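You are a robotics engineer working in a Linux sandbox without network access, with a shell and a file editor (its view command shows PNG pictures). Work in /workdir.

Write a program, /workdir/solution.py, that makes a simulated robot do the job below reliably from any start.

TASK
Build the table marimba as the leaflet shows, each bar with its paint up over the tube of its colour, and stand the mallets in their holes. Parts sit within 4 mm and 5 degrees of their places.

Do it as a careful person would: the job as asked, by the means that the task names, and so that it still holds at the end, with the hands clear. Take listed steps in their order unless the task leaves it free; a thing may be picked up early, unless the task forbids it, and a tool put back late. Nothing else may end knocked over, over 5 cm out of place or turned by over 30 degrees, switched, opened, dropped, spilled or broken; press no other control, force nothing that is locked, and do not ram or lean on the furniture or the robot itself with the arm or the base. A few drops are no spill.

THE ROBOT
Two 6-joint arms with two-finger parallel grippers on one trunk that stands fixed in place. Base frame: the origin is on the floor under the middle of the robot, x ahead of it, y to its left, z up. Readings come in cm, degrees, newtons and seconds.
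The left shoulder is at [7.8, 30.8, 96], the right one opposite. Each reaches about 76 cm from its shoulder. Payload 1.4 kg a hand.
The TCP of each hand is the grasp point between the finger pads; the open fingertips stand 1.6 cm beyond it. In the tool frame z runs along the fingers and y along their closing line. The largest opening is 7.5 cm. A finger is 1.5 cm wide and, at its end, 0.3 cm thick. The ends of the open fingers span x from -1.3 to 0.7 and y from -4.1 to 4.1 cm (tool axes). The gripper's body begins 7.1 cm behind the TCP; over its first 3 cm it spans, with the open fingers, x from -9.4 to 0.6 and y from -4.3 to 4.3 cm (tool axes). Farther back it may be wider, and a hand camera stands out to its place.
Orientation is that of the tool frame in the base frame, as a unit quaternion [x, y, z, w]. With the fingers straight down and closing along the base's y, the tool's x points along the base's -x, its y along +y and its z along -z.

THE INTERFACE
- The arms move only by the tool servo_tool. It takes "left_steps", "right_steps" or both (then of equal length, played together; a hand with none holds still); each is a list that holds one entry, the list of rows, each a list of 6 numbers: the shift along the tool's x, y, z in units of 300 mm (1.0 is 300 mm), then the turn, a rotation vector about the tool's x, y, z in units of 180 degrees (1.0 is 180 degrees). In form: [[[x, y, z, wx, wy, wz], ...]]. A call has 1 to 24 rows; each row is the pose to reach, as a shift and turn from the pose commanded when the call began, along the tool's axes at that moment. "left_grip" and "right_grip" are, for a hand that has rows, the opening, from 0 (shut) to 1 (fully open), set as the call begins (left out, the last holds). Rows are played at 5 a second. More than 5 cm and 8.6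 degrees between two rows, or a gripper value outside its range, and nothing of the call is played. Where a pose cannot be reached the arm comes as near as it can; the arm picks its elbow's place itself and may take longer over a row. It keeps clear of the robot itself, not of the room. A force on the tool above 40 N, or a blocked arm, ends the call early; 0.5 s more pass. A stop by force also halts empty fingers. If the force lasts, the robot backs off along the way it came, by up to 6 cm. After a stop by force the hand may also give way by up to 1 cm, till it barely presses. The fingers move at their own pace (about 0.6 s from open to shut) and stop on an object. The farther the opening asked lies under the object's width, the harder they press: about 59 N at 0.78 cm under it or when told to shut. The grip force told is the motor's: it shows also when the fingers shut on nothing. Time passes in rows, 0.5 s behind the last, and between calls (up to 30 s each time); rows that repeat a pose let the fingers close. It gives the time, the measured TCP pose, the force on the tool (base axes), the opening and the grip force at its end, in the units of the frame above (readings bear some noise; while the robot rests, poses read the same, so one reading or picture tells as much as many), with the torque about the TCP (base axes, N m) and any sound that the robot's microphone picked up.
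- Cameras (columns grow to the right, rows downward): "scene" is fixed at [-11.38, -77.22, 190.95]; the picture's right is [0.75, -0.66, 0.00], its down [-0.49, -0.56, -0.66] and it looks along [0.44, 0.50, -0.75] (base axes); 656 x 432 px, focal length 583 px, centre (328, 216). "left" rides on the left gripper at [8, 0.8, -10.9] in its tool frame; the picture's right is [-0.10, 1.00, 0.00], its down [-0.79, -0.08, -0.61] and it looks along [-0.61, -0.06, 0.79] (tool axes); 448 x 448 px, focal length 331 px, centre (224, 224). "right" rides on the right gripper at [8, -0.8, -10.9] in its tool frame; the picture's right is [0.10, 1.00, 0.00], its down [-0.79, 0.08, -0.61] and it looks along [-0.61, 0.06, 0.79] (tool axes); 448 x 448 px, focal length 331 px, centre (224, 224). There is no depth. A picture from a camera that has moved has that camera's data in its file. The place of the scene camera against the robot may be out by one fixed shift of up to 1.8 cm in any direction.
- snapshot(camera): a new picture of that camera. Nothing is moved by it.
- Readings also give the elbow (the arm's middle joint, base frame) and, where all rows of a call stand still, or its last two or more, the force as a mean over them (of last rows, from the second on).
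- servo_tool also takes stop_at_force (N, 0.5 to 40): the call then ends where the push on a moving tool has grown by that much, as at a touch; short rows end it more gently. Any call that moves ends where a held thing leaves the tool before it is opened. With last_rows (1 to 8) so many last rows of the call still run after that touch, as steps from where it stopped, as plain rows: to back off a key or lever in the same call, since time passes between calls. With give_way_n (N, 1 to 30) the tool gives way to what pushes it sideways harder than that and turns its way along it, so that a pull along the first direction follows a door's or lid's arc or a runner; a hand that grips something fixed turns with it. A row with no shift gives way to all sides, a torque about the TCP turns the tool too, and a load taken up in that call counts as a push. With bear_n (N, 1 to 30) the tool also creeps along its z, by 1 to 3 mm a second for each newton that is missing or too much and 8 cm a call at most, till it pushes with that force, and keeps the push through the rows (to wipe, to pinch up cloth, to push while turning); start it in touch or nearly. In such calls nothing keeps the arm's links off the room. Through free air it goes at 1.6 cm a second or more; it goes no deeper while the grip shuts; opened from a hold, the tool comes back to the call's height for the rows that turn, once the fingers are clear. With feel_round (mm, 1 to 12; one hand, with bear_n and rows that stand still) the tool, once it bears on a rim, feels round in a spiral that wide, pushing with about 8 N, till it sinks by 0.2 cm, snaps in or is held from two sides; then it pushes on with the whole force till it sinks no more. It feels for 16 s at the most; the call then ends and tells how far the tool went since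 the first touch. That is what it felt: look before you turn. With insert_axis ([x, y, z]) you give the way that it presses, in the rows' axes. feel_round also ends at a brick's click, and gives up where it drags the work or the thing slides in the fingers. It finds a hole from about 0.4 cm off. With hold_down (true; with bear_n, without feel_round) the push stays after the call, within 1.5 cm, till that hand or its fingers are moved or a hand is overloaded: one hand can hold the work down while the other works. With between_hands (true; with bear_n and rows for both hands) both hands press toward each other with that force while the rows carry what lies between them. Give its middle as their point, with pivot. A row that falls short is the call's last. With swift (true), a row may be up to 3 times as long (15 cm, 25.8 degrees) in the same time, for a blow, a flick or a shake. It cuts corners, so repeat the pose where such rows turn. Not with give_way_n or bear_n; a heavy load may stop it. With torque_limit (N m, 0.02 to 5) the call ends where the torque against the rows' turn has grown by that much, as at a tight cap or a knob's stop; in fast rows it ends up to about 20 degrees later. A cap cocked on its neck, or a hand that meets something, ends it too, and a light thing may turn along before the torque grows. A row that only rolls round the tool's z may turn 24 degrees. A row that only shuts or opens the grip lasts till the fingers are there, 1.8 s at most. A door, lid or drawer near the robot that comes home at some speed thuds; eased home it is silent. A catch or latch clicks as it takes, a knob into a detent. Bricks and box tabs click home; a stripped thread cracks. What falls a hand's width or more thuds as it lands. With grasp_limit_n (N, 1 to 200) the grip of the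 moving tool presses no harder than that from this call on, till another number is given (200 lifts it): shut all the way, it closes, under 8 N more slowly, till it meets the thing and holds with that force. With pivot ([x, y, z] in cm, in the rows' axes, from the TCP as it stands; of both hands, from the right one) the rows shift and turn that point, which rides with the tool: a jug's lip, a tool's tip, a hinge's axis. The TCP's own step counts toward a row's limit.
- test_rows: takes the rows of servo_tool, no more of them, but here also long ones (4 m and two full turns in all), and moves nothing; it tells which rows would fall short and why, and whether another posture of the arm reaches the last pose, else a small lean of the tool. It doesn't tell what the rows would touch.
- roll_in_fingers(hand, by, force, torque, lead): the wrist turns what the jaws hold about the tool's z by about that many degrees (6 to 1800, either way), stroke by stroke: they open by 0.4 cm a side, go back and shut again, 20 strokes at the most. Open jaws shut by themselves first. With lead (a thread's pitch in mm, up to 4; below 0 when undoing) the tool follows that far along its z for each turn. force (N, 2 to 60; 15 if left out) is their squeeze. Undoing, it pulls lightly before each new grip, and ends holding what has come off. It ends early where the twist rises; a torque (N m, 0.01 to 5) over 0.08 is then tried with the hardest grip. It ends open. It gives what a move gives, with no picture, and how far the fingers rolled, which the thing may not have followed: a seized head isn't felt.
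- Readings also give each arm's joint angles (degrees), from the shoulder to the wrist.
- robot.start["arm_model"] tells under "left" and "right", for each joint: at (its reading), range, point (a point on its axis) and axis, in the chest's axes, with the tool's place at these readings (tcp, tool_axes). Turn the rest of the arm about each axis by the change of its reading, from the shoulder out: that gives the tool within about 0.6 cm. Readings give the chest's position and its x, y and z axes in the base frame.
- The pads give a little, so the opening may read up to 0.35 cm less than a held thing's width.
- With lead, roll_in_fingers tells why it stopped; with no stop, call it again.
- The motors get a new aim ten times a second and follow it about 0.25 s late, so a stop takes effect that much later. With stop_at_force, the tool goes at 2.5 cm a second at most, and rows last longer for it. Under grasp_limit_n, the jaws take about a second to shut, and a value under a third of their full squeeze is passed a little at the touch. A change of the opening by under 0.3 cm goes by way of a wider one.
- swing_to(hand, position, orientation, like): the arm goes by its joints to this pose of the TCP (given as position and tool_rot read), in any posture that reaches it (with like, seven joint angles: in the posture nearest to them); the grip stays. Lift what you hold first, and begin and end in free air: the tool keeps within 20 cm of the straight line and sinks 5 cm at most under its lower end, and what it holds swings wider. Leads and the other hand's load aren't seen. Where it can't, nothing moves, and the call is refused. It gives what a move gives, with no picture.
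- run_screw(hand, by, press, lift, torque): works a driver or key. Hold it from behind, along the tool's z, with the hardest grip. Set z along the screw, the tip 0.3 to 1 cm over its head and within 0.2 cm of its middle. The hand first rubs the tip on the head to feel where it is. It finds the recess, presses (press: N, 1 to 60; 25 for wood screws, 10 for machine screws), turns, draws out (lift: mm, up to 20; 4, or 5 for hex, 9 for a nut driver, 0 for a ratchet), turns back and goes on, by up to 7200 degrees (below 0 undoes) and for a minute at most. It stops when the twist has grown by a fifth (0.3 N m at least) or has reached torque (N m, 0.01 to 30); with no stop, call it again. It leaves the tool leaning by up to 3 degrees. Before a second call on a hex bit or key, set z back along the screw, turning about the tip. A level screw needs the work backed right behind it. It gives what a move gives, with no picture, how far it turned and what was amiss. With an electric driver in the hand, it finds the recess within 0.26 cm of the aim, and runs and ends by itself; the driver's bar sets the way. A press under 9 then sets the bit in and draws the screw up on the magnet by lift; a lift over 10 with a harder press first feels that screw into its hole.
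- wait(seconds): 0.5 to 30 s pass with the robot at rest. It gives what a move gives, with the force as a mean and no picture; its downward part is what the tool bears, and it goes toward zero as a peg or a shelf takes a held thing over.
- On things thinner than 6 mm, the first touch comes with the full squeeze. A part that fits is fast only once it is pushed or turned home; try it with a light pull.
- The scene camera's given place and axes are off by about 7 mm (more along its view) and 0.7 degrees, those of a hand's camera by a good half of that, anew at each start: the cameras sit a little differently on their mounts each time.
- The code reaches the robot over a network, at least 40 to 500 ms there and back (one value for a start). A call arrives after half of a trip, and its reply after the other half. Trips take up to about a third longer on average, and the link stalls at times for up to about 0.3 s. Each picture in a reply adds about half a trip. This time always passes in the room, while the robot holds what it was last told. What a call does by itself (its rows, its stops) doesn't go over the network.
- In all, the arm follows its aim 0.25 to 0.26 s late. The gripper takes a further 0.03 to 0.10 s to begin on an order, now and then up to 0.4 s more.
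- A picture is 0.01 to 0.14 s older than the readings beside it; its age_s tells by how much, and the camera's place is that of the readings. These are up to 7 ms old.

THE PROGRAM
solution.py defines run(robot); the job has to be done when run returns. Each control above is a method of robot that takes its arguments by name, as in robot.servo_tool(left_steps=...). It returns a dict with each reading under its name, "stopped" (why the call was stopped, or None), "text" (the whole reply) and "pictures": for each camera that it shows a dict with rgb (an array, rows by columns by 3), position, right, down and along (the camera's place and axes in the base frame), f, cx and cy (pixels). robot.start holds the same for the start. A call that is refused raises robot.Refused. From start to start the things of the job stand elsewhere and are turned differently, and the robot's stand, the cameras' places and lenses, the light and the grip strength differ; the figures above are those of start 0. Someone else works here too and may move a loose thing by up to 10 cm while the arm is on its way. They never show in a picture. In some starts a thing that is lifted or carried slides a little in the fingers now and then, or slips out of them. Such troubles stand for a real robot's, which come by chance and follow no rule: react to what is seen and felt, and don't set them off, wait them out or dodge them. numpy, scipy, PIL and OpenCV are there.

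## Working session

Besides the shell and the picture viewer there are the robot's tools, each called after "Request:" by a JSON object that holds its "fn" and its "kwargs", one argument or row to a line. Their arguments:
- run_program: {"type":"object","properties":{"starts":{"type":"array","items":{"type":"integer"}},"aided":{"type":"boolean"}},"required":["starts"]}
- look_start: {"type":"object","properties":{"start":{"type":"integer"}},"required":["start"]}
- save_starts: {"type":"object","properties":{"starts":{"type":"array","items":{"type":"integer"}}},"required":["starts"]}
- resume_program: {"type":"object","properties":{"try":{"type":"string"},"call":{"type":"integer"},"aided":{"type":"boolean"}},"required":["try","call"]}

Start 0 reads:
t: 0.0
left_position: [29.36, 41.7, 99.48]
left_tool_rot: [-0.002, 1.0, 0.007, 0.0]
left_force: [-0.4, -0.1, -0.3]
left_torque: [-0.01, 0.0, 0.01]
left_width: 7.5
left_gripper_force: 0.0
left_joint angles: [-22.5, 6.1, 0.0, 94.7, 78.9, 90.7, -22.3]
left_elbow: [10.4, 31.81, 122.3]
right_position: [28.81, -16.96, 99.76]
right_tool_rot: [0.0, 1.0, 0.004, 0.003]
right_force: [-0.4, 0.1, -0.4]
right_torque: [0.03, -0.04, -0.02]
right_width: 7.5
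right_gripper_force: 0.1
right_joint angles: [25.4, 6.1, 0.0, 94.2, 79.3, 89.6, 25.5]
right_elbow: [10.32, -27.91, 122.31]
chest position: [0.01, 0.01, 96.01]
chest axes: [[1.0, -0.0002, 0.0], [0.0002, 1.0, 0.0], [0.0, 0.0, 1.0]]
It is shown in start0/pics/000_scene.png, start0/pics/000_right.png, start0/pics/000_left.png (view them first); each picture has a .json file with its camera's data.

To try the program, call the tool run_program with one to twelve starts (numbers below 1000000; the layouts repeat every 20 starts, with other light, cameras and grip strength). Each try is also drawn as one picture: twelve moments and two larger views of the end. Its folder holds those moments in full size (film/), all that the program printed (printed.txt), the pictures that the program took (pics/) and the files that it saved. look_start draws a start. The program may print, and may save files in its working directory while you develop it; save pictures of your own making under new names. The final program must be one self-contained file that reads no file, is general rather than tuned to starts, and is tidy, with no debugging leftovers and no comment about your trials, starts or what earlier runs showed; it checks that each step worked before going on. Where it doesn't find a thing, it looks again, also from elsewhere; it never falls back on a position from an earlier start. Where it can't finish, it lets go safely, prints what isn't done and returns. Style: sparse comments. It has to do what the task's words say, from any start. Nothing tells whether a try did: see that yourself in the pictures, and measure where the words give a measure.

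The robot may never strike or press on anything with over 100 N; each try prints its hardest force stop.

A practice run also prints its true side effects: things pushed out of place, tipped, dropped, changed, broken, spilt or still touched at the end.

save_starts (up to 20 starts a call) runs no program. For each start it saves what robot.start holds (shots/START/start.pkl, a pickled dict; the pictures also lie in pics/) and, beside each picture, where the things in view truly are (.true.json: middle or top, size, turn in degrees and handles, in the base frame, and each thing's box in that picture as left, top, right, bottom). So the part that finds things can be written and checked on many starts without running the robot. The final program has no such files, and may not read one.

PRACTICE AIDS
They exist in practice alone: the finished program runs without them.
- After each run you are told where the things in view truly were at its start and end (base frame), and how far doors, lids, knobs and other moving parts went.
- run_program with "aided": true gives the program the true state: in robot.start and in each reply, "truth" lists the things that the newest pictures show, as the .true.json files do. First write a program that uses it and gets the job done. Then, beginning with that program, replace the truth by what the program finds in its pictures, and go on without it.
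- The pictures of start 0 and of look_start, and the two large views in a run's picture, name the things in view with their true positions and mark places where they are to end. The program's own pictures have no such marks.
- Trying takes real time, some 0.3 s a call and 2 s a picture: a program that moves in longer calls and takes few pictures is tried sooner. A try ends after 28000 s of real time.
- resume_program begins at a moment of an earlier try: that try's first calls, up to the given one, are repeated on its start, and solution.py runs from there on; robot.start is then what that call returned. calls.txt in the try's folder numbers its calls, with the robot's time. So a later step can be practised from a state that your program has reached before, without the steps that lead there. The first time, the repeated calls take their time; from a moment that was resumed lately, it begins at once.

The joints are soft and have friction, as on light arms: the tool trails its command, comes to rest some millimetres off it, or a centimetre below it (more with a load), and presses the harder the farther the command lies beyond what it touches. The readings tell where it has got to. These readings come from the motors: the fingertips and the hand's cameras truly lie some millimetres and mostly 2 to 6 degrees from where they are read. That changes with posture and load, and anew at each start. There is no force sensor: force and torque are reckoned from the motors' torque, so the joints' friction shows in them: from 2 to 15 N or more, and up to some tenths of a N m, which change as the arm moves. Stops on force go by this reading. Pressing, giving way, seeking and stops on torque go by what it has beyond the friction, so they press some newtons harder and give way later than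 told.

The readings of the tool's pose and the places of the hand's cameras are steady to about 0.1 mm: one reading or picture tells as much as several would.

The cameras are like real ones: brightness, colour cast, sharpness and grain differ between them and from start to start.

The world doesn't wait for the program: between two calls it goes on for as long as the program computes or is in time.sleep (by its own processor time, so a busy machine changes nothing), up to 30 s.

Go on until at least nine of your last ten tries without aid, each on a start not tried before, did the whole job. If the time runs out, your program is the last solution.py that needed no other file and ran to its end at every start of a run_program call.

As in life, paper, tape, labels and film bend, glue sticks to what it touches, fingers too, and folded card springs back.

```bash
cd /workdir; ls -laR . | head -50; cat start0/pics/*.json; nproc; free -g; python3 --version
```

```text
.:
total 16
drwxr-xr-x  4 agent agent 4096 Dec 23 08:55 .
drwxr-xr-x 22 root  root  4096 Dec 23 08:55 ..
drwxr-xr-x  2 agent agent 4096 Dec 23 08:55 pics
drwxr-xr-x  3 agent agent 4096 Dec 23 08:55 start0

./pics:
total 8
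drwxr-xr-x 2 agent agent 4096 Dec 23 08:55 .
drwxr-xr-x 4 agent agent 4096 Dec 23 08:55 ..

./start0:
total 12
drwxr-xr-x 3 agent agent 4096 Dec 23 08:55 .
drwxr-xr-x 4 agent agent 4096 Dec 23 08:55 ..
drwxr-xr-x 2 agent agent 4096 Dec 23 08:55 pics

./start0/pics:
total 1116
drwxr-xr-x 2 agent agent   4096 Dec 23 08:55 .
drwxr-xr-x 3 agent agent   4096 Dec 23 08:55 ..
-rw-r--r-- 1 agent agent    195 Jan  1  1970 000_left.json
-rw-r--r-- 1 agent agent 270970 Jan  1  1970 000_left.png
-rw-r--r-- 1 agent agent    196 Jan  1  1970 000_right.json
-rw-r--r-- 1 agent agent 332613 Jan  1  1970 000_right.png
-rw-r--r-- 1 agent agent    198 Jan  1  1970 000_scene.json
-rw-r--r-- 1 agent agent 509568 Jan  1  1970 000_scene.png
{"position": [21.33, 42.33, 110.43], "right": [0.0931, 0.9955, 0.0136], "down": [0.7868, -0.082, 0.6117], "along": [0.6101, -0.0463, -0.791], "f": 331.4, "cx": 224.0, "cy": 224.0, "age_s": 0.041}{"position": [20.72, -17.77, 110.65], "right": [-0.0966, 0.9953, 0.0085], "down": [0.7838, 0.0707, 0.617], "along": [0.6134, 0.0663, -0.7869], "f": 331.4, "cx": 224.0, "cy": 224.0, "age_s": 0.019}{"position": [-11.38, -77.22, 190.95], "right": [0.7518, -0.6594, 0.0], "down": [-0.4944, -0.5636, -0.6617], "along": [0.4364, 0.4975, -0.7497], "f": 582.8, "cx": 328.0, "cy": 216.0, "age_s": 0.096}2
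               total        used        free      shared  buff/cache   available
Mem:               3           0           3           0           0           3
Swap:              0           0           0
Python 3.13.15
```

View /workdir/start0/pics/000_scene.png

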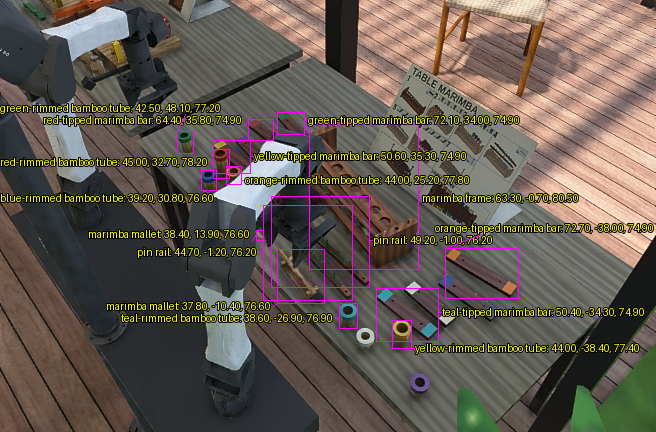

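View /workdir/start0/pics/000_right.png

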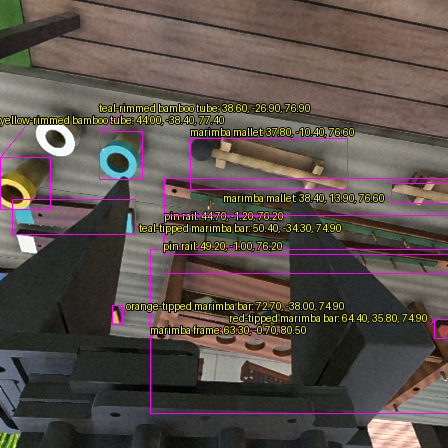

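View /workdir/start0/pics/000_left.png

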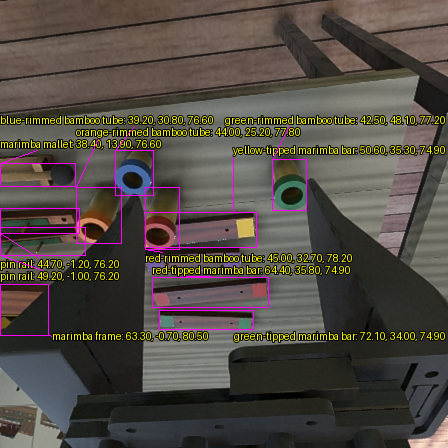

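Request:
{"fn": "save_starts", "kwargs": {
  "starts": [0,1,2,3,4,5,6,7,8,9,10,11,12,13,14,15,16,17,18,19]
}}

```text
shots/0: start.pkl, pics/000_scene.true.json, pics/000_right.true.json, pics/000_left.true.json
shots/1: start.pkl, pics/000_scene.true.json, pics/000_right.true.json, pics/000_left.true.json
shots/2: start.pkl, pics/000_scene.true.json, pics/000_right.true.json, pics/000_left.true.json
shots/3: start.pkl, pics/000_scene.true.json, pics/000_right.true.json, pics/000_left.true.json
shots/4: start.pkl, pics/000_scene.true.json, pics/000_right.true.json, pics/000_left.true.json
shots/5: start.pkl, pics/000_scene.true.json, pics/000_right.true.json, pics/000_left.true.json
shots/6: start.pkl, pics/000_scene.true.json, pics/000_right.true.json, pics/000_left.true.json
shots/7: start.pkl, pics/000_scene.true.json, pics/000_right.true.json, pics/000_left.true.json
shots/8: start.pkl, pics/000_scene.true.json, pics/000_right.true.json, pics/000_left.true.json
shots/9: start.pkl, pics/000_scene.true.json, pics/000_right.true.json, pics/000_left.true.json
shots/10: start.pkl, pics/000_scene.true.json, pics/000_right.true.json, pics/000_left.true.json
shots/11: start.pkl, pics/000_scene.true.json, pics/000_right.true.json, pics/000_left.true.json
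shots/12: start.pkl, pics/000_scene.true.json, pics/000_right.true.json, pics/000_left.true.json
shots/13: start.pkl, pics/000_scene.true.json, pics/000_right.true.json, pics/000_left.true.json
shots/14: start.pkl, pics/000_scene.true.json, pics/000_right.true.json, pics/000_left.true.json
shots/15: start.pkl, pics/000_scene.true.json, pics/000_right.true.json, pics/000_left.true.json
shots/16: start.pkl, pics/000_scene.true.json, pics/000_right.true.json, pics/000_left.true.json
shots/17: start.pkl, pics/000_scene.true.json, pics/000_right.true.json, pics/000_left.true.json
shots/18: start.pkl, pics/000_scene.true.json, pics/000_right.true.json, pics/000_left.true.json
shots/19: start.pkl, pics/000_scene.true.json, pics/000_right.true.json, pics/000_left.true.json
```

Request:
{"fn": "look_start", "kwargs": {
  "start": 1
}}

```text
t: 0.0
left_position: [29.12, 41.78, 99.43]
left_tool_rot: [-0.003, 1.0, 0.005, -0.003]
left_force: [-0.4, 0.5, -1.2]
left_torque: [0.01, -0.02, 0.03]
left_width: 7.5
left_gripper_force: 0.1
left_joint angles: [-22.9, 6.0, 0.0, 95.1, 79.0, 90.7, -22.6]
left_elbow: [10.41, 31.8, 122.3]
right_position: [28.26, -17.81, 99.74]
right_tool_rot: [0.0, 1.0, 0.004, 0.003]
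right_force: [-0.4, -0.7, 0.6]
right_torque: [0.0, -0.01, 0.0]
right_width: 7.5
right_gripper_force: 0.1
right_joint angles: [24.4, 4.2, 0.0, 96.3, 79.1, 89.6, 24.4]
right_elbow: [9.6, -28.39, 122.3]
chest position: [0.01, 0.0, 96.0]
chest axes: [[1.0, -0.0002, 0.0], [0.0002, 1.0, 0.0], [0.0, 0.0, 1.0]]
pictures: runs/002_start1/pics/000_scene.png, runs/002_start1/pics/000_right.png, runs/002_start1/pics/000_left.png
```

```bash
cd /workdir; ls -R shots/0 runs; cat shots/0/pics/000_scene.true.json; echo; python3 -c "
import pickle
s=pickle.load(open('shots/0/start.pkl','rb'))
for k,v in s.items():
    if k=='pictures':
        for c,p in v.items(): print(c,{a:(b if a!='rgb' else b.shape) for a,b in p.items()})
    else: print(k,repr(v))
"
```

```text
runs:
002_start1

runs/002_start1:
pics

runs/002_start1/pics:
000_left.json
000_left.png
000_right.json
000_right.png
000_scene.json
000_scene.png

shots/0:
pics
start.pkl

shots/0/pics:
000_left.json
000_left.png
000_left.true.json
000_right.json
000_right.png
000_right.true.json
000_scene.json
000_scene.png
000_scene.true.json
{"time_s": 0.0, "things": [{"name": "marimba frame", "centre": [63.3, -0.7, 80.5], "size": [42.0, 15.3, 12.4], "yaw": -99.0, "tilt": 0, "foot_top_z": [74.3, 86.7], "box": [309, 124, 418, 269]}, {"name": "pin rail", "centre": [44.7, -1.2, 76.2], "size": [42.6, 1.4, 3.9], "yaw": -94.0, "tilt": 0, "foot_top_z": [74.3, 78.2], "box": [263, 205, 352, 300]}, {"name": "marimba mallet", "centre": [38.4, 13.9, 76.6], "size": [2.5, 2.4, 18.8], "yaw": -3.0, "tilt": 90, "foot_top_z": [75.0, 78.1], "box": [256, 230, 263, 240]}, {"name": "pin rail", "centre": [49.2, -1.0, 76.2], "size": [42.6, 1.4, 3.9], "yaw": -90.0, "tilt": 0, "foot_top_z": [74.3, 78.2], "box": [271, 196, 369, 287]}, {"name": "marimba mallet",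 "centre": [37.8, -10.4, 76.6], "size": [2.5, 2.4, 18.8], "yaw": -5.0, "tilt": 90, "foot_top_z": [75.0, 78.1], "box": [277, 249, 324, 303]}, {"name": "red-rimmed bamboo tube", "centre": [45.0, 32.7, 78.2], "size": [3.9, 3.9, 7.9], "yaw": -89.0, "tilt": 0, "foot_top_z": [74.3, 82.2], "box": [213, 149, 229, 178]}, {"name": "red-tipped marimba bar", "centre": [64.4, 35.8, 74.9], "size": [3.6, 19.0, 1.2], "yaw": 2.0, "tilt": 0, "foot_top_z": [74.3, 75.5], "box": [248, 119, 273, 140]}, {"name": "orange-rimmed bamboo tube", "centre": [44.0, 25.2, 77.8], "size": [3.9, 3.9, 7.0], "yaw": -90.0, "tilt": 0, "foot_top_z": [74.3, 81.3], "box": [226, 166, 241, 184]}, {"name": "orange-tipped marimba bar", "centre": [72.7, -38.0, 74.9], "size": [3.6, 18.2, 1.2], "yaw": 9.0, "tilt": 0, "foot_top_z": [74.3, 75.5], "box": [445, 248, 518, 298]}, {"name": "yellow-rimmed bamboo tube", "centre": [44.0, -38.4, 77.4], "size": [3.9, 3.9, 6.2], "yaw": -90.0, "tilt": 0, "foot_top_z": [74.3, 80.5], "box": [392, 320, 411, 348]}, {"name": "yellow-tipped marimba bar", "centre": [50.6, 35.3, 74.9], "size": [3.6, 17.4, 1.2], "yaw": 1.0, "tilt": 0, "foot_top_z": [74.3, 75.5], "box": [213, 140, 250, 173]}, {"name": "green-rimmed bamboo tube", "centre": [42.5, 48.1, 77.2], "size": [3.9, 3.9, 5.9], "yaw": -69.0, "tilt": 0, "foot_top_z": [74.3, 80.2], "box": [177, 131, 193, 153]}, {"name": "green-tipped marimba bar", "centre": [72.1, 34.0, 74.9], "size": [3.6, 16.6, 1.2], "yaw": -10.0, "tilt": 0, "foot_top_z": [74.3, 75.5], "box": [277, 112, 304, 134]}, {"name": "teal-rimmed bamboo tube", "centre": [38.6, -26.9, 76.9], "size": [3.9, 3.9, 5.2], "yaw": -80.0, "tilt": 0, "foot_top_z": [74.3, 79.5], "box": [339, 303, 357, 328]}, {"name": "teal-tipped marimba bar", "centre": [50.4, -34.3, 74.9], "size": [3.6, 15.8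, 1.2], "yaw": 3.0, "tilt": 0, "foot_top_z": [74.3, 75.5], "box": [376, 288, 438, 341]}, {"name": "blue-rimmed bamboo tube", "centre": [39.2, 30.8, 76.6], "size": [3.9, 3.9, 4.7], "yaw": -90.0, "tilt": 0, "foot_top_z": [74.3, 79.0], "box": [201, 170, 216, 190]}]}
stopped None
text 't: 0.0\nleft_position: [29.36, 41.7, 99.48]\nleft_tool_rot: [-0.002, 1.0, 0.007, 0.0]\nleft_force: [-0.4, -0.1, -0.3]\nleft_torque: [-0.01, 0.0, 0.01]\nleft_width: 7.5\nleft_gripper_force: 0.0\nleft_joint angles: [-22.5, 6.1, 0.0, 94.7, 78.9, 90.7, -22.3]\nleft_elbow: [10.4, 31.81, 122.3]\nright_position: [28.81, -16.96, 99.76]\nright_tool_rot: [0.0, 1.0, 0.004, 0.003]\nright_force: [-0.4, 0.1, -0.4]\nright_torque: [0.03, -0.04, -0.02]\nright_width: 7.5\nright_gripper_force: 0.1\nright_joint angles: [25.4, 6.1, 0.0, 94.2, 79.3, 89.6, 25.5]\nright_elbow: [10.32, -27.91, 122.31]\nchest position: [0.01, 0.01, 96.01]\nchest axes: [[1.0, -0.0002, 0.0], [0.0002, 1.0, 0.0], [0.0, 0.0, 1.0]]'
t 0.0
left_position [29.36, 41.7, 99.48]
left_tool_rot [-0.002, 1.0, 0.007, 0.0]
left_force [-0.4, -0.1, -0.3]
left_torque [-0.01, 0.0, 0.01]
left_width 7.5
left_gripper_force 0.0
left_joint angles [-22.5, 6.1, 0.0, 94.7, 78.9, 90.7, -22.3]
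left_elbow [10.4, 31.81, 122.3]
right_position [28.81, -16.96, 99.76]
right_tool_rot [0.0, 1.0, 0.004, 0.003]
right_force [-0.4, 0.1, -0.4]
right_torque [0.03, -0.04, -0.02]
right_width 7.5
right_gripper_force 0.1
right_joint angles [25.4, 6.1, 0.0, 94.2, 79.3, 89.6, 25.5]
right_elbow [10.32, -27.91, 122.31]
chest position [0.01, 0.01, 96.01]
chest axes [[1.0, -0.0002, 0.0], [0.0002, 1.0, 0.0], [0.0, 0.0, 1.0]]
scene {'position': array([-11.38, -77.22, 190.95]), 'right': array([ 0.7518, -0.6594,  0.    ]), 'down': array([-0.4944, -0.5636, -0.6617]), 'along': array([ 0.4364,  0.4975, -0.7497]), 'f': 582.8, 'cx': 328.0, 'cy': 216.0, 'age_s': 0.096, 'rgb': (432, 656, 3)}
right {'position': array([ 20.72, -17.77, 110.65]), 'right': array([-0.0966,  0.9953,  0.0085]), 'down': array([0.7838, 0.0707, 0.617 ]), 'along': array([ 0.6134,  0.0663, -0.7869]), 'f': 331.4, 'cx': 224.0, 'cy': 224.0, 'age_s': 0.019, 'rgb': (448, 448, 3)}
left {'position': array([ 21.33,  42.33, 110.43]), 'right': array([0.0931, 0.9955, 0.0136]), 'down': array([ 0.7868, -0.082 ,  0.6117]), 'along': array([ 0.6101, -0.0463, -0.791 ]), 'f': 331.4, 'cx': 224.0, 'cy': 224.0, 'age_s': 0.041, 'rgb': (448, 448, 3)}
arm_model {'left': {'at': [-22.53, 6.09, 0.0, 94.75, 78.85, 90.73, -22.28], 'range': [[-148.0, 173.0], [-88.0, 118.0], [0.0, 0.0], [2.0, 175.0], [-88.0, 88.0], [2.0, 178.0], [-118.0, 118.0]], 'point': [[6.0, 30.0, -4.09], [7.85, 30.76, 0.0], [7.85, 30.76, 0.0], [10.44, 31.84, 26.25], [33.7, 41.49, 27.54], [37.39, 43.02, 20.16], [33.74, 41.56, 16.61]], 'axis': [[0.0, 0.0, -1.0], [-0.3832, 0.9237, 0.0], [0.0, 0.0, 0.0], [-0.3832, 0.9237, 0.0], [-0.3832, 0.9237, 0.0], [0.9237, 0.3832, 0.0054], [-0.0001, -0.0139, 0.9999]], 'slides': [False, False, False, False, False, False, False], 'tcp': [29.34, 41.72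, 3.51], 'tool_axes': [[-1.0, -0.0044, -0.0001], [-0.0044, 0.9999, 0.0139], [0.0001, 0.0139, -0.9999]]}, 'right': {'at': [25.44, 6.07, 0.0, 94.2, 79.26, 89.63, 25.47], 'range': [[-148.0, 173.0], [-88.0, 118.0], [0.0, 0.0], [2.0, 175.0], [-88.0, 88.0], [2.0, 178.0], [-118.0, 118.0]], 'point': [[6.0, -30.0, -4.09], [7.81, -29.14, 0.0], [7.81, -29.14, 0.0], [10.33, -27.94, 26.25], [33.06, -17.13, 27.79], [36.68, -15.4, 20.42], [33.13, -17.07, 16.86]], 'axis': [[0.0, 0.0, 1.0], [-0.4295, 0.9031, 0.0], [0.0, 0.0, 0.0], [-0.4295, 0.9031, 0.0], [-0.4295, 0.9031, 0.0], [-0.903, -0.4295, -0.0083], [0.0047, 0.0094, -0.9999]], 'slides': [False, False, False, False, False, False, False], 'tcp': [28.8, -16.94, 3.74], 'tool_axes': [[-1.0, 0.0005, -0.0047], [0.0005, 1.0, 0.0094], [0.0047, 0.0094, -0.9999]]}}
```

```bash
cd /workdir; mkdir -p tmp; python3 -c "
from PIL import Image
im=Image.open('shots/0/pics/000_scene.png'); print(im.size)
im.crop((150,40,560,420)).resize((1230,1140),Image.LANCZOS).save('tmp/a.png')
"; pip list 2>/dev/null
```

```text
(656, 432)
```

View /workdir/tmp/a.png

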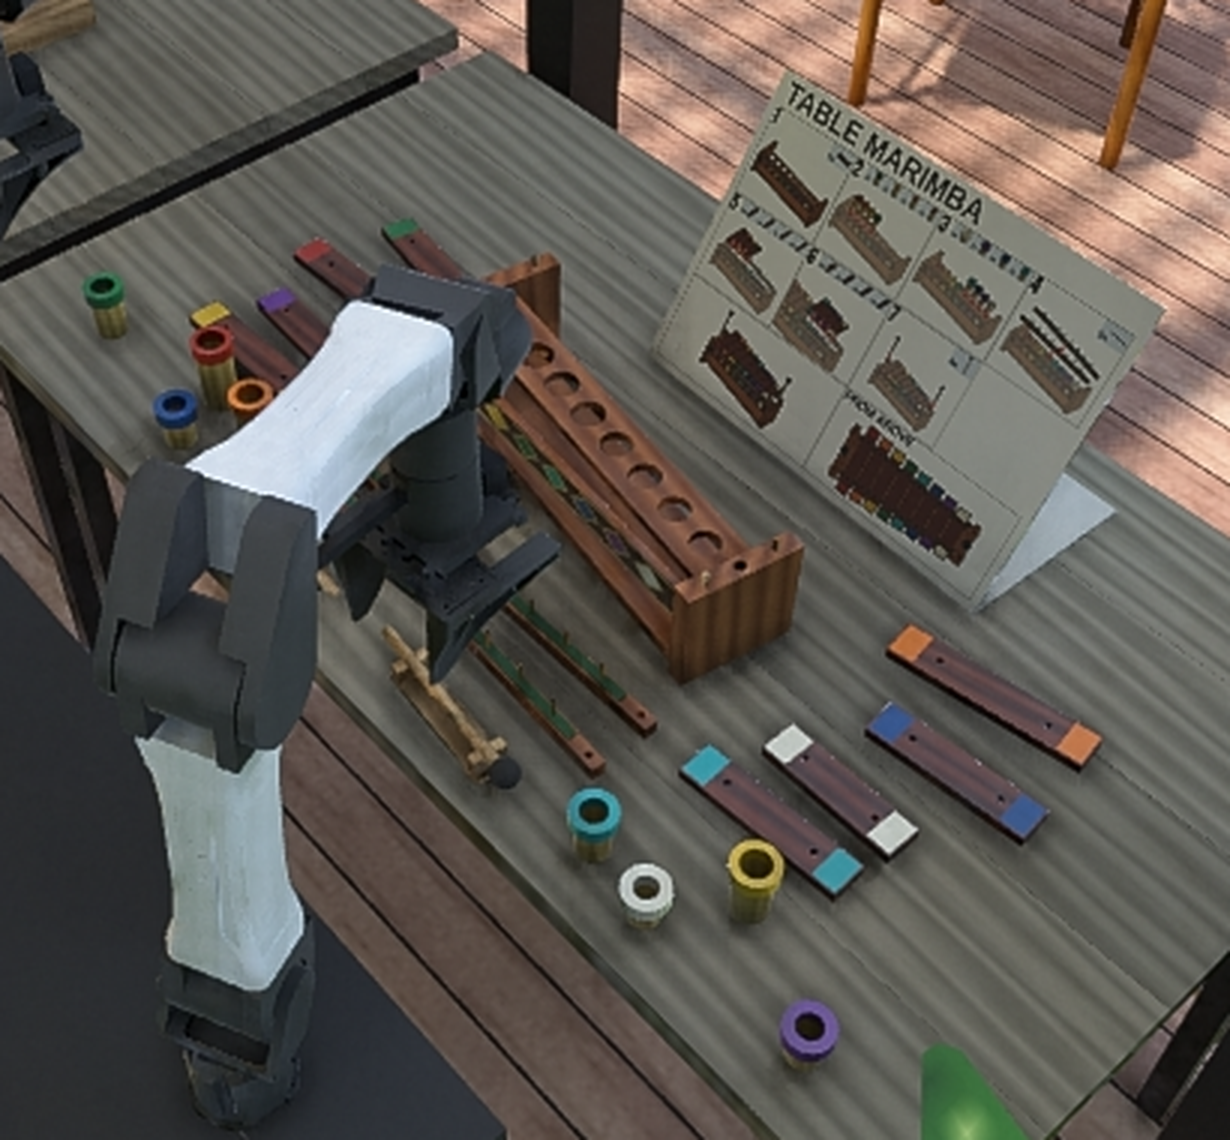

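```bash
cd /workdir; python3 -c "
from PIL import Image
for k in range(2):
    W=Image.new('RGB',(656*3,432*4))
    for i in range(10):
        W.paste(Image.open(f'shots/{i+10*k}/pics/000_scene.png'),((i%3)*656,(i//3)*432))
    W.save(f'tmp/m{k}.png')
"
python3 - <<'E'
import json
for s in range(20):
    d={}
    for c in ['scene','left','right']:
        for t in json.load(open(f'/workdir/shots/{s}/pics/000_{c}.true.json'))['things']:
            d[(t['name'],tuple(t['centre']))]=t
    print('start',s,len(d))
    if s<4:
      for k,t in sorted(d.items()): print('  ',t['name'],t['centre'],t['size'],t['yaw'],t['tilt'],t['foot_top_z'],{a:b for a,b in t.items() if a not in('name','centre','size','yaw','tilt','foot_top_z','box')})
E
```

```text
start 0 16
   blue-rimmed bamboo tube [39.2, 30.8, 76.6] [3.9, 3.9, 4.7] -90.0 0 [74.3, 79.0] {}
   green-rimmed bamboo tube [42.5, 48.1, 77.2] [3.9, 3.9, 5.9] -69.0 0 [74.3, 80.2] {}
   green-tipped marimba bar [72.1, 34.0, 74.9] [3.6, 16.6, 1.2] -10.0 0 [74.3, 75.5] {}
   marimba frame [63.3, -0.7, 80.5] [42.0, 15.3, 12.4] -99.0 0 [74.3, 86.7] {}
   marimba mallet [37.8, -10.4, 76.6] [2.5, 2.4, 18.8] -5.0 90 [75.0, 78.1] {}
   marimba mallet [38.4, 13.9, 76.6] [2.5, 2.4, 18.8] -3.0 90 [75.0, 78.1] {}
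   orange-rimmed bamboo tube [44.0, 25.2, 77.8] [3.9, 3.9, 7.0] -90.0 0 [74.3, 81.3] {}
   orange-tipped marimba bar [72.7, -38.0, 74.9] [3.6, 18.2, 1.2] 9.0 0 [74.3, 75.5] {}
   pin rail [44.7, -1.2, 76.2] [42.6, 1.4, 3.9] -94.0 0 [74.3, 78.2] {}
   pin rail [49.2, -1.0, 76.2] [42.6, 1.4, 3.9] -90.0 0 [74.3, 78.2] {}
   red-rimmed bamboo tube [45.0, 32.7, 78.2] [3.9, 3.9, 7.9] -89.0 0 [74.3, 82.2] {}
   red-tipped marimba bar [64.4, 35.8, 74.9] [3.6, 19.0, 1.2] 2.0 0 [74.3, 75.5] {}
   teal-rimmed bamboo tube [38.6, -26.9, 76.9] [3.9, 3.9, 5.2] -80.0 0 [74.3, 79.5] {}
   teal-tipped marimba bar [50.4, -34.3, 74.9] [3.6, 15.8, 1.2] 3.0 0 [74.3, 75.5] {}
   yellow-rimmed bamboo tube [44.0, -38.4, 77.4] [3.9, 3.9, 6.2] -90.0 0 [74.3, 80.5] {}
   yellow-tipped marimba bar [50.6, 35.3, 74.9] [3.6, 17.4, 1.2] 1.0 0 [74.3, 75.5] {}
start 1 16
   blue-rimmed bamboo tube [36.8, 30.0, 76.6] [3.9, 3.9, 4.7] -96.0 0 [74.3, 79.0] {}
   green-rimmed bamboo tube [49.7, 50.6, 77.2] [3.9, 3.9, 5.9] -109.0 0 [74.3, 80.2] {}
   green-tipped marimba bar [68.9, 33.6, 74.9] [3.6, 16.6, 1.2] -2.0 0 [74.3, 75.5] {}
   marimba frame [63.2, -1.2, 80.5] [42.0, 15.3, 12.4] -84.0 0 [74.3, 86.7] {}
   marimba mallet [37.5, -11.9, 76.6] [2.5, 2.4, 18.8] 4.0 90 [75.0, 78.1] {}
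   marimba mallet [39.0, 10.3, 76.6] [2.5, 2.4, 18.8] 0.0 90 [75.0, 78.1] {}
   orange-rimmed bamboo tube [43.3, 24.9, 77.8] [3.9, 3.9, 7.0] -71.0 0 [74.3, 81.3] {}
   orange-tipped marimba bar [74.9, -36.2, 74.9] [3.6, 18.2, 1.2] 16.0 0 [74.3, 75.5] {}
   pin rail [44.9, -0.9, 76.2] [42.6, 1.4, 3.9] -93.0 0 [74.3, 78.2] {}
   pin rail [49.4, -3.6, 76.2] [42.6, 1.4, 3.9] -91.0 0 [74.3, 78.2] {}
   red-rimmed bamboo tube [44.0, 36.4, 78.2] [3.9, 3.9, 7.9] -90.0 0 [74.3, 82.2] {}
   red-tipped marimba bar [63.1, 33.6, 74.9] [3.6, 19.0, 1.2] 1.0 0 [74.3, 75.5] {}
   teal-rimmed bamboo tube [43.1, -26.6, 76.9] [3.9, 3.9, 5.2] -72.0 0 [74.3, 79.5] {}
   teal-tipped marimba bar [49.5, -39.2, 74.9] [3.6, 15.8, 1.2] -1.0 0 [74.3, 75.5] {}
   yellow-rimmed bamboo tube [44.0, -38.4, 77.4] [3.9, 3.9, 6.2] -90.0 0 [74.3, 80.5] {}
   yellow-tipped marimba bar [50.8, 34.8, 74.9] [3.6, 17.4, 1.2] -6.0 0 [74.3, 75.5] {}
start 2 16
   blue-rimmed bamboo tube [41.5, 30.7, 76.6] [3.9, 3.9, 4.7] -92.0 0 [74.3, 79.0] {}
   green-rimmed bamboo tube [44.2, 42.4, 77.2] [3.9, 3.9, 5.9] -90.0 0 [74.3, 80.2] {}
   green-tipped marimba bar [74.9, 34.7, 74.9] [3.6, 16.6, 1.2] -16.0 0 [74.3, 75.5] {}
   marimba frame [62.3, 1.1, 80.5] [42.0, 15.3, 12.4] -86.0 0 [74.3, 86.7] {}
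   marimba mallet [36.5, -15.0, 76.6] [2.5, 2.4, 18.8] -1.0 90 [75.0, 78.1] {}
   marimba mallet [38.2, 11.9, 76.6] [2.5, 2.4, 18.8] 7.0 90 [75.0, 78.1] {}
   orange-rimmed bamboo tube [49.0, 23.9, 77.8] [3.9, 3.9, 7.0] -86.0 0 [74.3, 81.3] {}
   orange-tipped marimba bar [70.4, -40.9, 74.9] [3.6, 18.2, 1.2] 2.0 0 [74.3, 75.5] {}
   pin rail [45.0, -1.8, 76.2] [42.6, 1.4, 3.9] -88.0 0 [74.3, 78.2] {}
   pin rail [50.2, -2.2, 76.2] [42.6, 1.4, 3.9] -89.0 0 [74.3, 78.2] {}
   red-rimmed bamboo tube [44.0, 36.4, 78.2] [3.9, 3.9, 7.9] -90.0 0 [74.3, 82.2] {}
   red-tipped marimba bar [64.2, 35.1, 74.9] [3.6, 19.0, 1.2] 7.0 0 [74.3, 75.5] {}
   teal-rimmed bamboo tube [45.3, -27.6, 76.9] [3.9, 3.9, 5.2] -89.0 0 [74.3, 79.5] {}
   teal-tipped marimba bar [50.9, -33.5, 74.9] [3.6, 15.8, 1.2] -2.0 0 [74.3, 75.5] {}
   yellow-rimmed bamboo tube [44.0, -38.4, 77.4] [3.9, 3.9, 6.2] -90.0 0 [74.3, 80.5] {}
   yellow-tipped marimba bar [50.3, 37.8, 74.9] [3.6, 17.4, 1.2] -3.0 0 [74.3, 75.5] {}
start 3 16
   blue-rimmed bamboo tube [37.9, 34.2, 76.6] [3.9, 3.9, 4.7] -104.0 0 [74.3, 79.0] {}
   green-rimmed bamboo tube [45.0, 45.9, 77.2] [3.9, 3.9, 5.9] -73.0 0 [74.3, 80.2] {}
   green-tipped marimba bar [74.3, 32.3, 74.9] [3.6, 16.6, 1.2] -34.0 0 [74.3, 75.5] {}
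   marimba frame [62.8, 0.8, 80.5] [42.0, 15.3, 12.4] -100.0 0 [74.3, 86.7] {}
   marimba mallet [38.2, 10.2, 76.6] [2.5, 2.4, 18.8] -6.0 90 [75.0, 78.1] {}
   marimba mallet [38.7, -13.1, 76.6] [2.5, 2.4, 18.8] -3.0 90 [75.0, 78.1] {}
   orange-rimmed bamboo tube [42.1, 24.3, 77.8] [3.9, 3.9, 7.0] -85.0 0 [74.3, 81.3] {}
   orange-tipped marimba bar [74.7, -37.9, 74.9] [3.6, 18.2, 1.2] 22.0 0 [74.3, 75.5] {}
   pin rail [44.2, -2.0, 76.2] [42.6, 1.4, 3.9] -93.0 0 [74.3, 78.2] {}
   pin rail [49.2, -1.0, 76.2] [42.6, 1.4, 3.9] -90.0 0 [74.3, 78.2] {}
   red-rimmed bamboo tube [45.4, 35.5, 78.2] [3.9, 3.9, 7.9] -83.0 0 [74.3, 82.2] {}
   red-tipped marimba bar [62.8, 35.0, 74.9] [3.6, 19.0, 1.2] 0.0 0 [74.3, 75.5] {}
   teal-rimmed bamboo tube [42.7, -27.3, 76.9] [3.9, 3.9, 5.2] -88.0 0 [74.3, 79.5] {}
   teal-tipped marimba bar [49.8, -40.4, 74.9] [3.6, 15.8, 1.2] 0.0 0 [74.3, 75.5] {}
   yellow-rimmed bamboo tube [41.0, -38.4, 77.4] [3.9, 3.9, 6.2] -94.0 0 [74.3, 80.5] {}
   yellow-tipped marimba bar [51.8, 37.2, 74.9] [3.6, 17.4, 1.2] 2.0 0 [74.3, 75.5] {}
start 4 16
start 5 16
start 6 16
start 7 16
start 8 16
start 9 16
start 10 16
start 11 16
start 12 16
start 13 16
start 14 16
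start 15 16
start 16 16
start 17 16
start 18 16
start 19 16
```

View /workdir/tmp/m0.png

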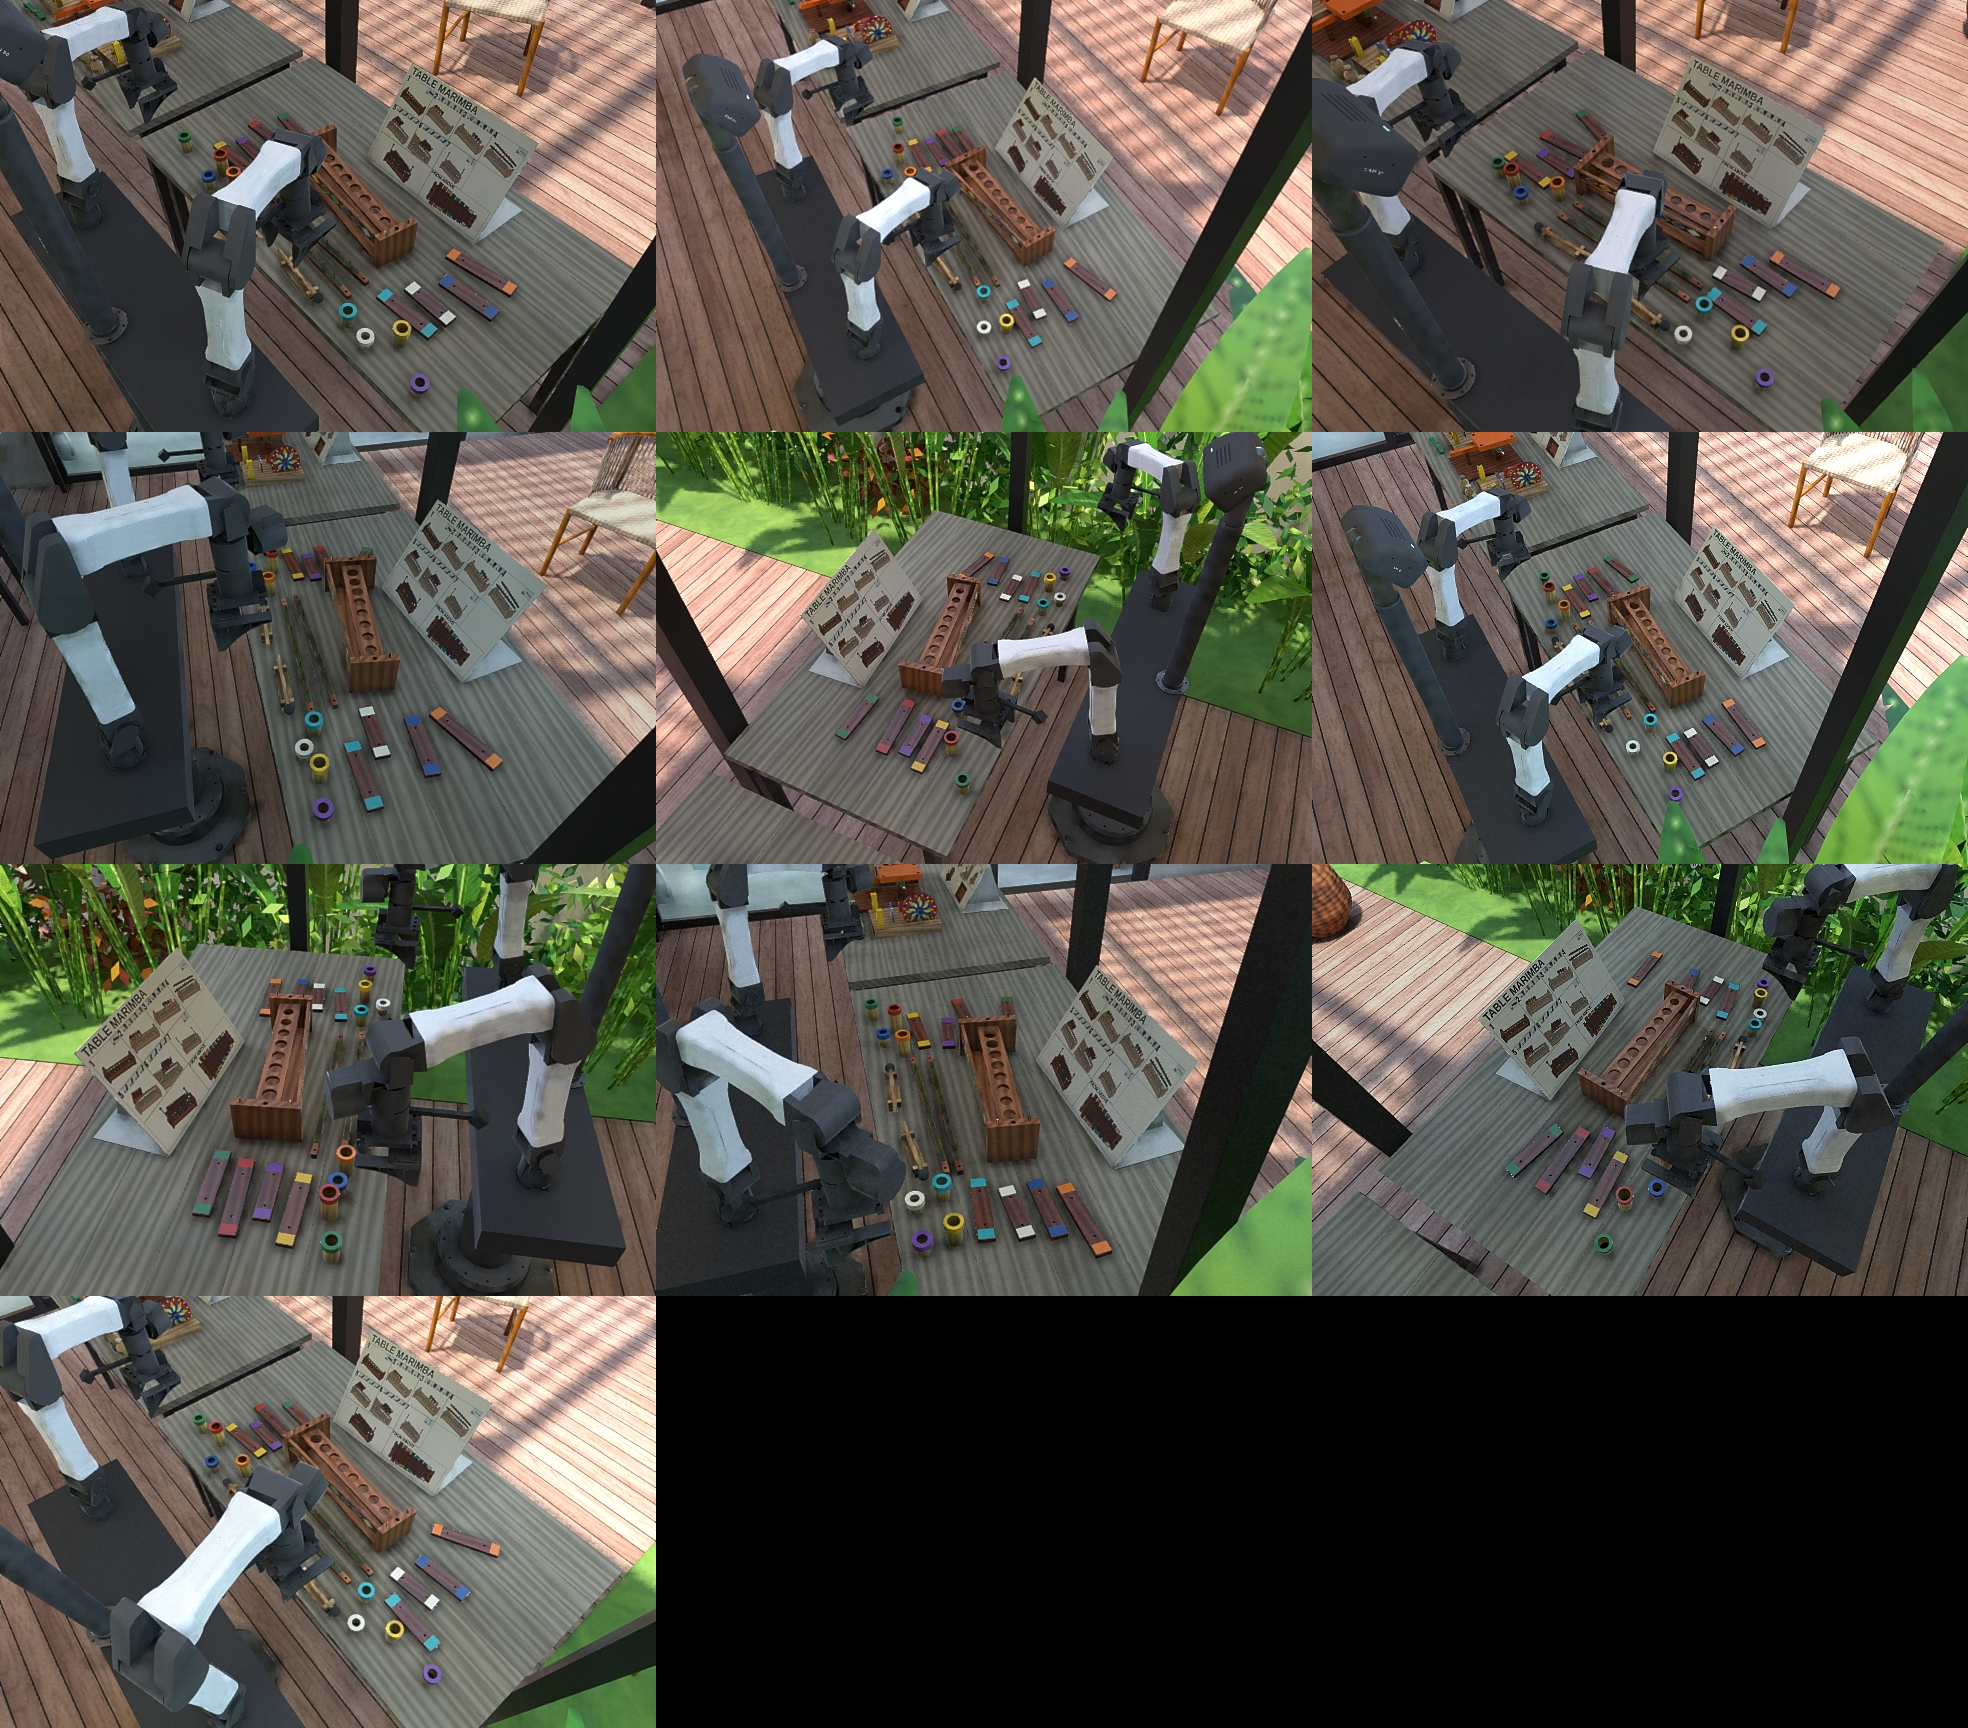

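```bash
cd /workdir; python3 - <<'E'
import json,pickle,numpy as np,collections
D=collections.defaultdict(list)
for s in range(20):
    d={}
    for c in ['scene','left','right']:
        for t in json.load(open(f'/workdir/shots/{s}/pics/000_{c}.true.json'))['things']:
            d[(t['name'],tuple(t['centre']))]=t
    for k,t in sorted(d.items()):
        n=t['name']
        if 'mallet' in n: n+=' L' if t['centre'][1]>0 else ' R'
        if 'rail' in n: n+=' far' if t['centre'][0]>47.5 else ' near'
        D[n].append(t['centre']+[t['yaw'],t['tilt']]+t['foot_top_z'])
    st=pickle.load(open(f'shots/{s}/start.pkl','rb'))
    print(s,st['left_position'],st['right_position'],st['chest position'],st['pictures']['scene']['position'],st['pictures']['scene']['f'],st['pictures']['left']['f'],st['pictures']['right']['f'],st['pictures']['left']['rgb'].shape)
np.set_printoptions(suppress=True,linewidth=200)
for n,v in D.items():
    v=np.array(v); print(n,len(v),v.min(0),v.max(0))
E
```

```text
0 [29.36, 41.7, 99.48] [28.81, -16.96, 99.76] [0.01, 0.01, 96.01] [-11.38 -77.22 190.95] 582.8 331.4 331.4 (448, 448, 3)
1 [29.12, 41.78, 99.43] [28.26, -17.81, 99.74] [0.01, 0.0, 96.0] [-1.6000e-01 -1.0192e+02  2.3150e+02] 593.5 331.4 331.4 (448, 448, 3)
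2 [29.0, 42.04, 99.48] [28.55, -17.32, 99.74] [-0.01, 0.01, 96.0] [-15.38 -58.5  201.91] 593.5 331.4 331.4 (448, 448, 3)
3 [29.15, 42.15, 99.39] [26.91, -19.64, 103.42] [-0.0, -0.0, 96.0] [ 32.02 -79.42 157.57] 433.5 331.4 331.4 (448, 448, 3)
4 [28.02, 43.58, 99.54] [24.2, -48.7, 99.68] [-0.01, -0.01, 96.0] [ -0.85 116.56 217.8 ] 593.5 331.4 331.4 (448, 448, 3)
5 [27.34, 44.59, 99.32] [28.2, -17.81, 99.76] [-0.01, 0.0, 96.0] [ -3.44 -98.33 225.29] 593.5 331.4 331.4 (448, 448, 3)
6 [29.21, 41.17, 99.34] [31.73, -23.32, 99.7] [-0.0, -0.0, 96.0] [ 33.6  101.8  173.55] 572.4 331.4 331.4 (448, 448, 3)
7 [29.01, 41.65, 99.66] [22.7, -50.33, 99.65] [0.01, -0.01, 96.0] [  31.19 -108.45  173.74] 593.5 331.4 331.4 (448, 448, 3)
8 [25.51, 47.0, 99.58] [26.61, -7.64, 102.96] [-0.01, 0.01, 95.99] [ 21.39  76.02 174.28] 417.0 331.4 331.4 (448, 448, 3)
9 [29.02, 42.1, 99.49] [25.59, -21.39, 103.42] [0.0, -0.01, 95.96] [ 14.01 -49.91 173.76] 416.3 331.4 331.4 (448, 448, 3)
10 [30.38, 13.52, 99.78] [25.32, -47.55, 99.61] [-0.0, -0.0, 96.01] [  4.27 -49.47 171.68] 555.8 331.4 331.4 (448, 448, 3)
11 [29.0, 41.75, 99.45] [22.58, -49.96, 99.57] [0.01, -0.01, 95.99] [ 20.92 -61.6  168.64] 413.0 331.4 331.4 (448, 448, 3)
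12 [29.2, 41.74, 99.42] [30.65, -24.81, 99.69] [0.02, -0.01, 95.98] [ -4.67 -64.38 202.28] 562.9 331.4 331.4 (448, 448, 3)
13 [29.16, 41.79, 99.41] [31.87, -23.31, 99.75] [0.01, 0.0, 95.99] [ 21.61 -57.48 170.03] 403.1 331.4 331.4 (448, 448, 3)
14 [28.9, 42.57, 99.55] [32.38, -22.49, 99.74] [-0.0, 0.02, 95.99] [  3.14 -42.89 174.37] 442.3 331.4 331.4 (448, 448, 3)
15 [29.17, 41.84, 99.43] [22.35, -49.76, 102.07] [0.01, 0.02, 96.0] [ 34.66 -68.69 164.92] 393.4 331.4 331.4 (448, 448, 3)
16 [29.22, 41.67, 99.47] [28.82, -16.84, 99.72] [0.01, -0.01, 96.0] [ 33.52  14.22 188.8 ] 520.4 331.4 331.4 (448, 448, 3)
17 [28.56, 43.27, 101.89] [32.35, -22.41, 99.71] [0.02, 0.0, 96.0] [  6.5  -30.71 219.57] 593.5 331.4 331.4 (448, 448, 3)
18 [29.53, 41.35, 99.4] [32.67, -27.67, 99.77] [-0.0, -0.01, 96.0] [ 30.13  64.21 169.49] 407.3 331.4 331.4 (448, 448, 3)
19 [29.35, 41.75, 99.49] [22.5, -49.98, 102.43] [-0.01, 0.01, 96.02] [ 41.45 -82.56 152.42] 462.0 331.4 331.4 (448, 448, 3)
blue-rimmed bamboo tube 20 [  34.7   27.6   76.6 -123.     0.    74.3   79. ] [ 49.3  46.2  76.6 -69.    0.   74.3  79. ]
green-rimmed bamboo tube 20 [  37.3   39.5   77.2 -119.     0.    74.3   80.2] [ 49.7  63.1  77.2 -65.    0.   74.3  80.2]
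green-tipped marimba bar 20 [ 67.   26.   74.9 -34.    0.   74.3  75.5] [78.8 52.4 74.9 19.   0.  74.3 75.5]
marimba frame 20 [  57.8   -3.6   80.5 -104.     0.    74.3   86.7] [ 66.4  11.9  80.5 -73.    0.   74.3  86.7]
marimba mallet R 19 [ 36.2 -17.7  76.6  -8.   90.   75.   78.1] [40.3 -3.9 76.6  9.  90.  75.  78.1]
marimba mallet L 21 [33.8  1.4 76.6 -7.  90.  75.  78.1] [39.2 24.9 76.6 11.  90.  75.  78.1]
orange-rimmed bamboo tube 20 [  36.3   23.9   77.8 -102.     0.    74.3   81.3] [ 49.   38.6  77.8 -71.    0.   74.3  81.3]
orange-tipped marimba bar 20 [ 69.9 -40.9  74.9 -27.    0.   74.3  75.5] [ 77.5 -19.7  74.9  27.    0.   74.3  75.5]
pin rail near 21 [ 41.1  -2.1  76.2 -94.    0.   74.3  78.2] [ 46.   14.7  76.2 -86.    0.   74.3  78.2]
pin rail far 19 [ 48.8  -3.6  76.2 -92.    0.   74.3  78.2] [ 52.3   9.5  76.2 -89.    0.   74.3  78.2]
red-rimmed bamboo tube 19 [  37.7   29.2   78.2 -117.     0.    74.3   82.2] [ 45.4  52.4  78.2 -83.    0.   74.3  82.2]
red-tipped marimba bar 20 [59.2 33.6 74.9 -7.   0.  74.3 75.5] [65.  50.8 74.9  7.   0.  74.3 75.5]
teal-rimmed bamboo tube 20 [  34.1  -27.8   76.9 -105.     0.    74.3   79.5] [ 48.6 -11.8  76.9 -63.    0.   74.3  79.5]
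teal-tipped marimba bar 20 [ 45.7 -40.4  74.9  -8.    0.   74.3  75.5] [ 51.2 -20.2  74.9   8.    0.   74.3  75.5]
yellow-rimmed bamboo tube 20 [ 37.1 -38.4  77.4 -94.    0.   74.3  80.5] [ 45.1 -23.4  77.4 -73.    0.   74.3  80.5]
yellow-tipped marimba bar 20 [46.3 32.6 74.9 -6.   0.  74.3 75.5] [51.8 50.5 74.9  6.   0.  74.3 75.5]
blue-tipped marimba bar 1 [ 64.4 -29.5  74.9  14.    0.   74.3  75.5] [ 64.4 -29.5  74.9  14.    0.   74.3  75.5]
```

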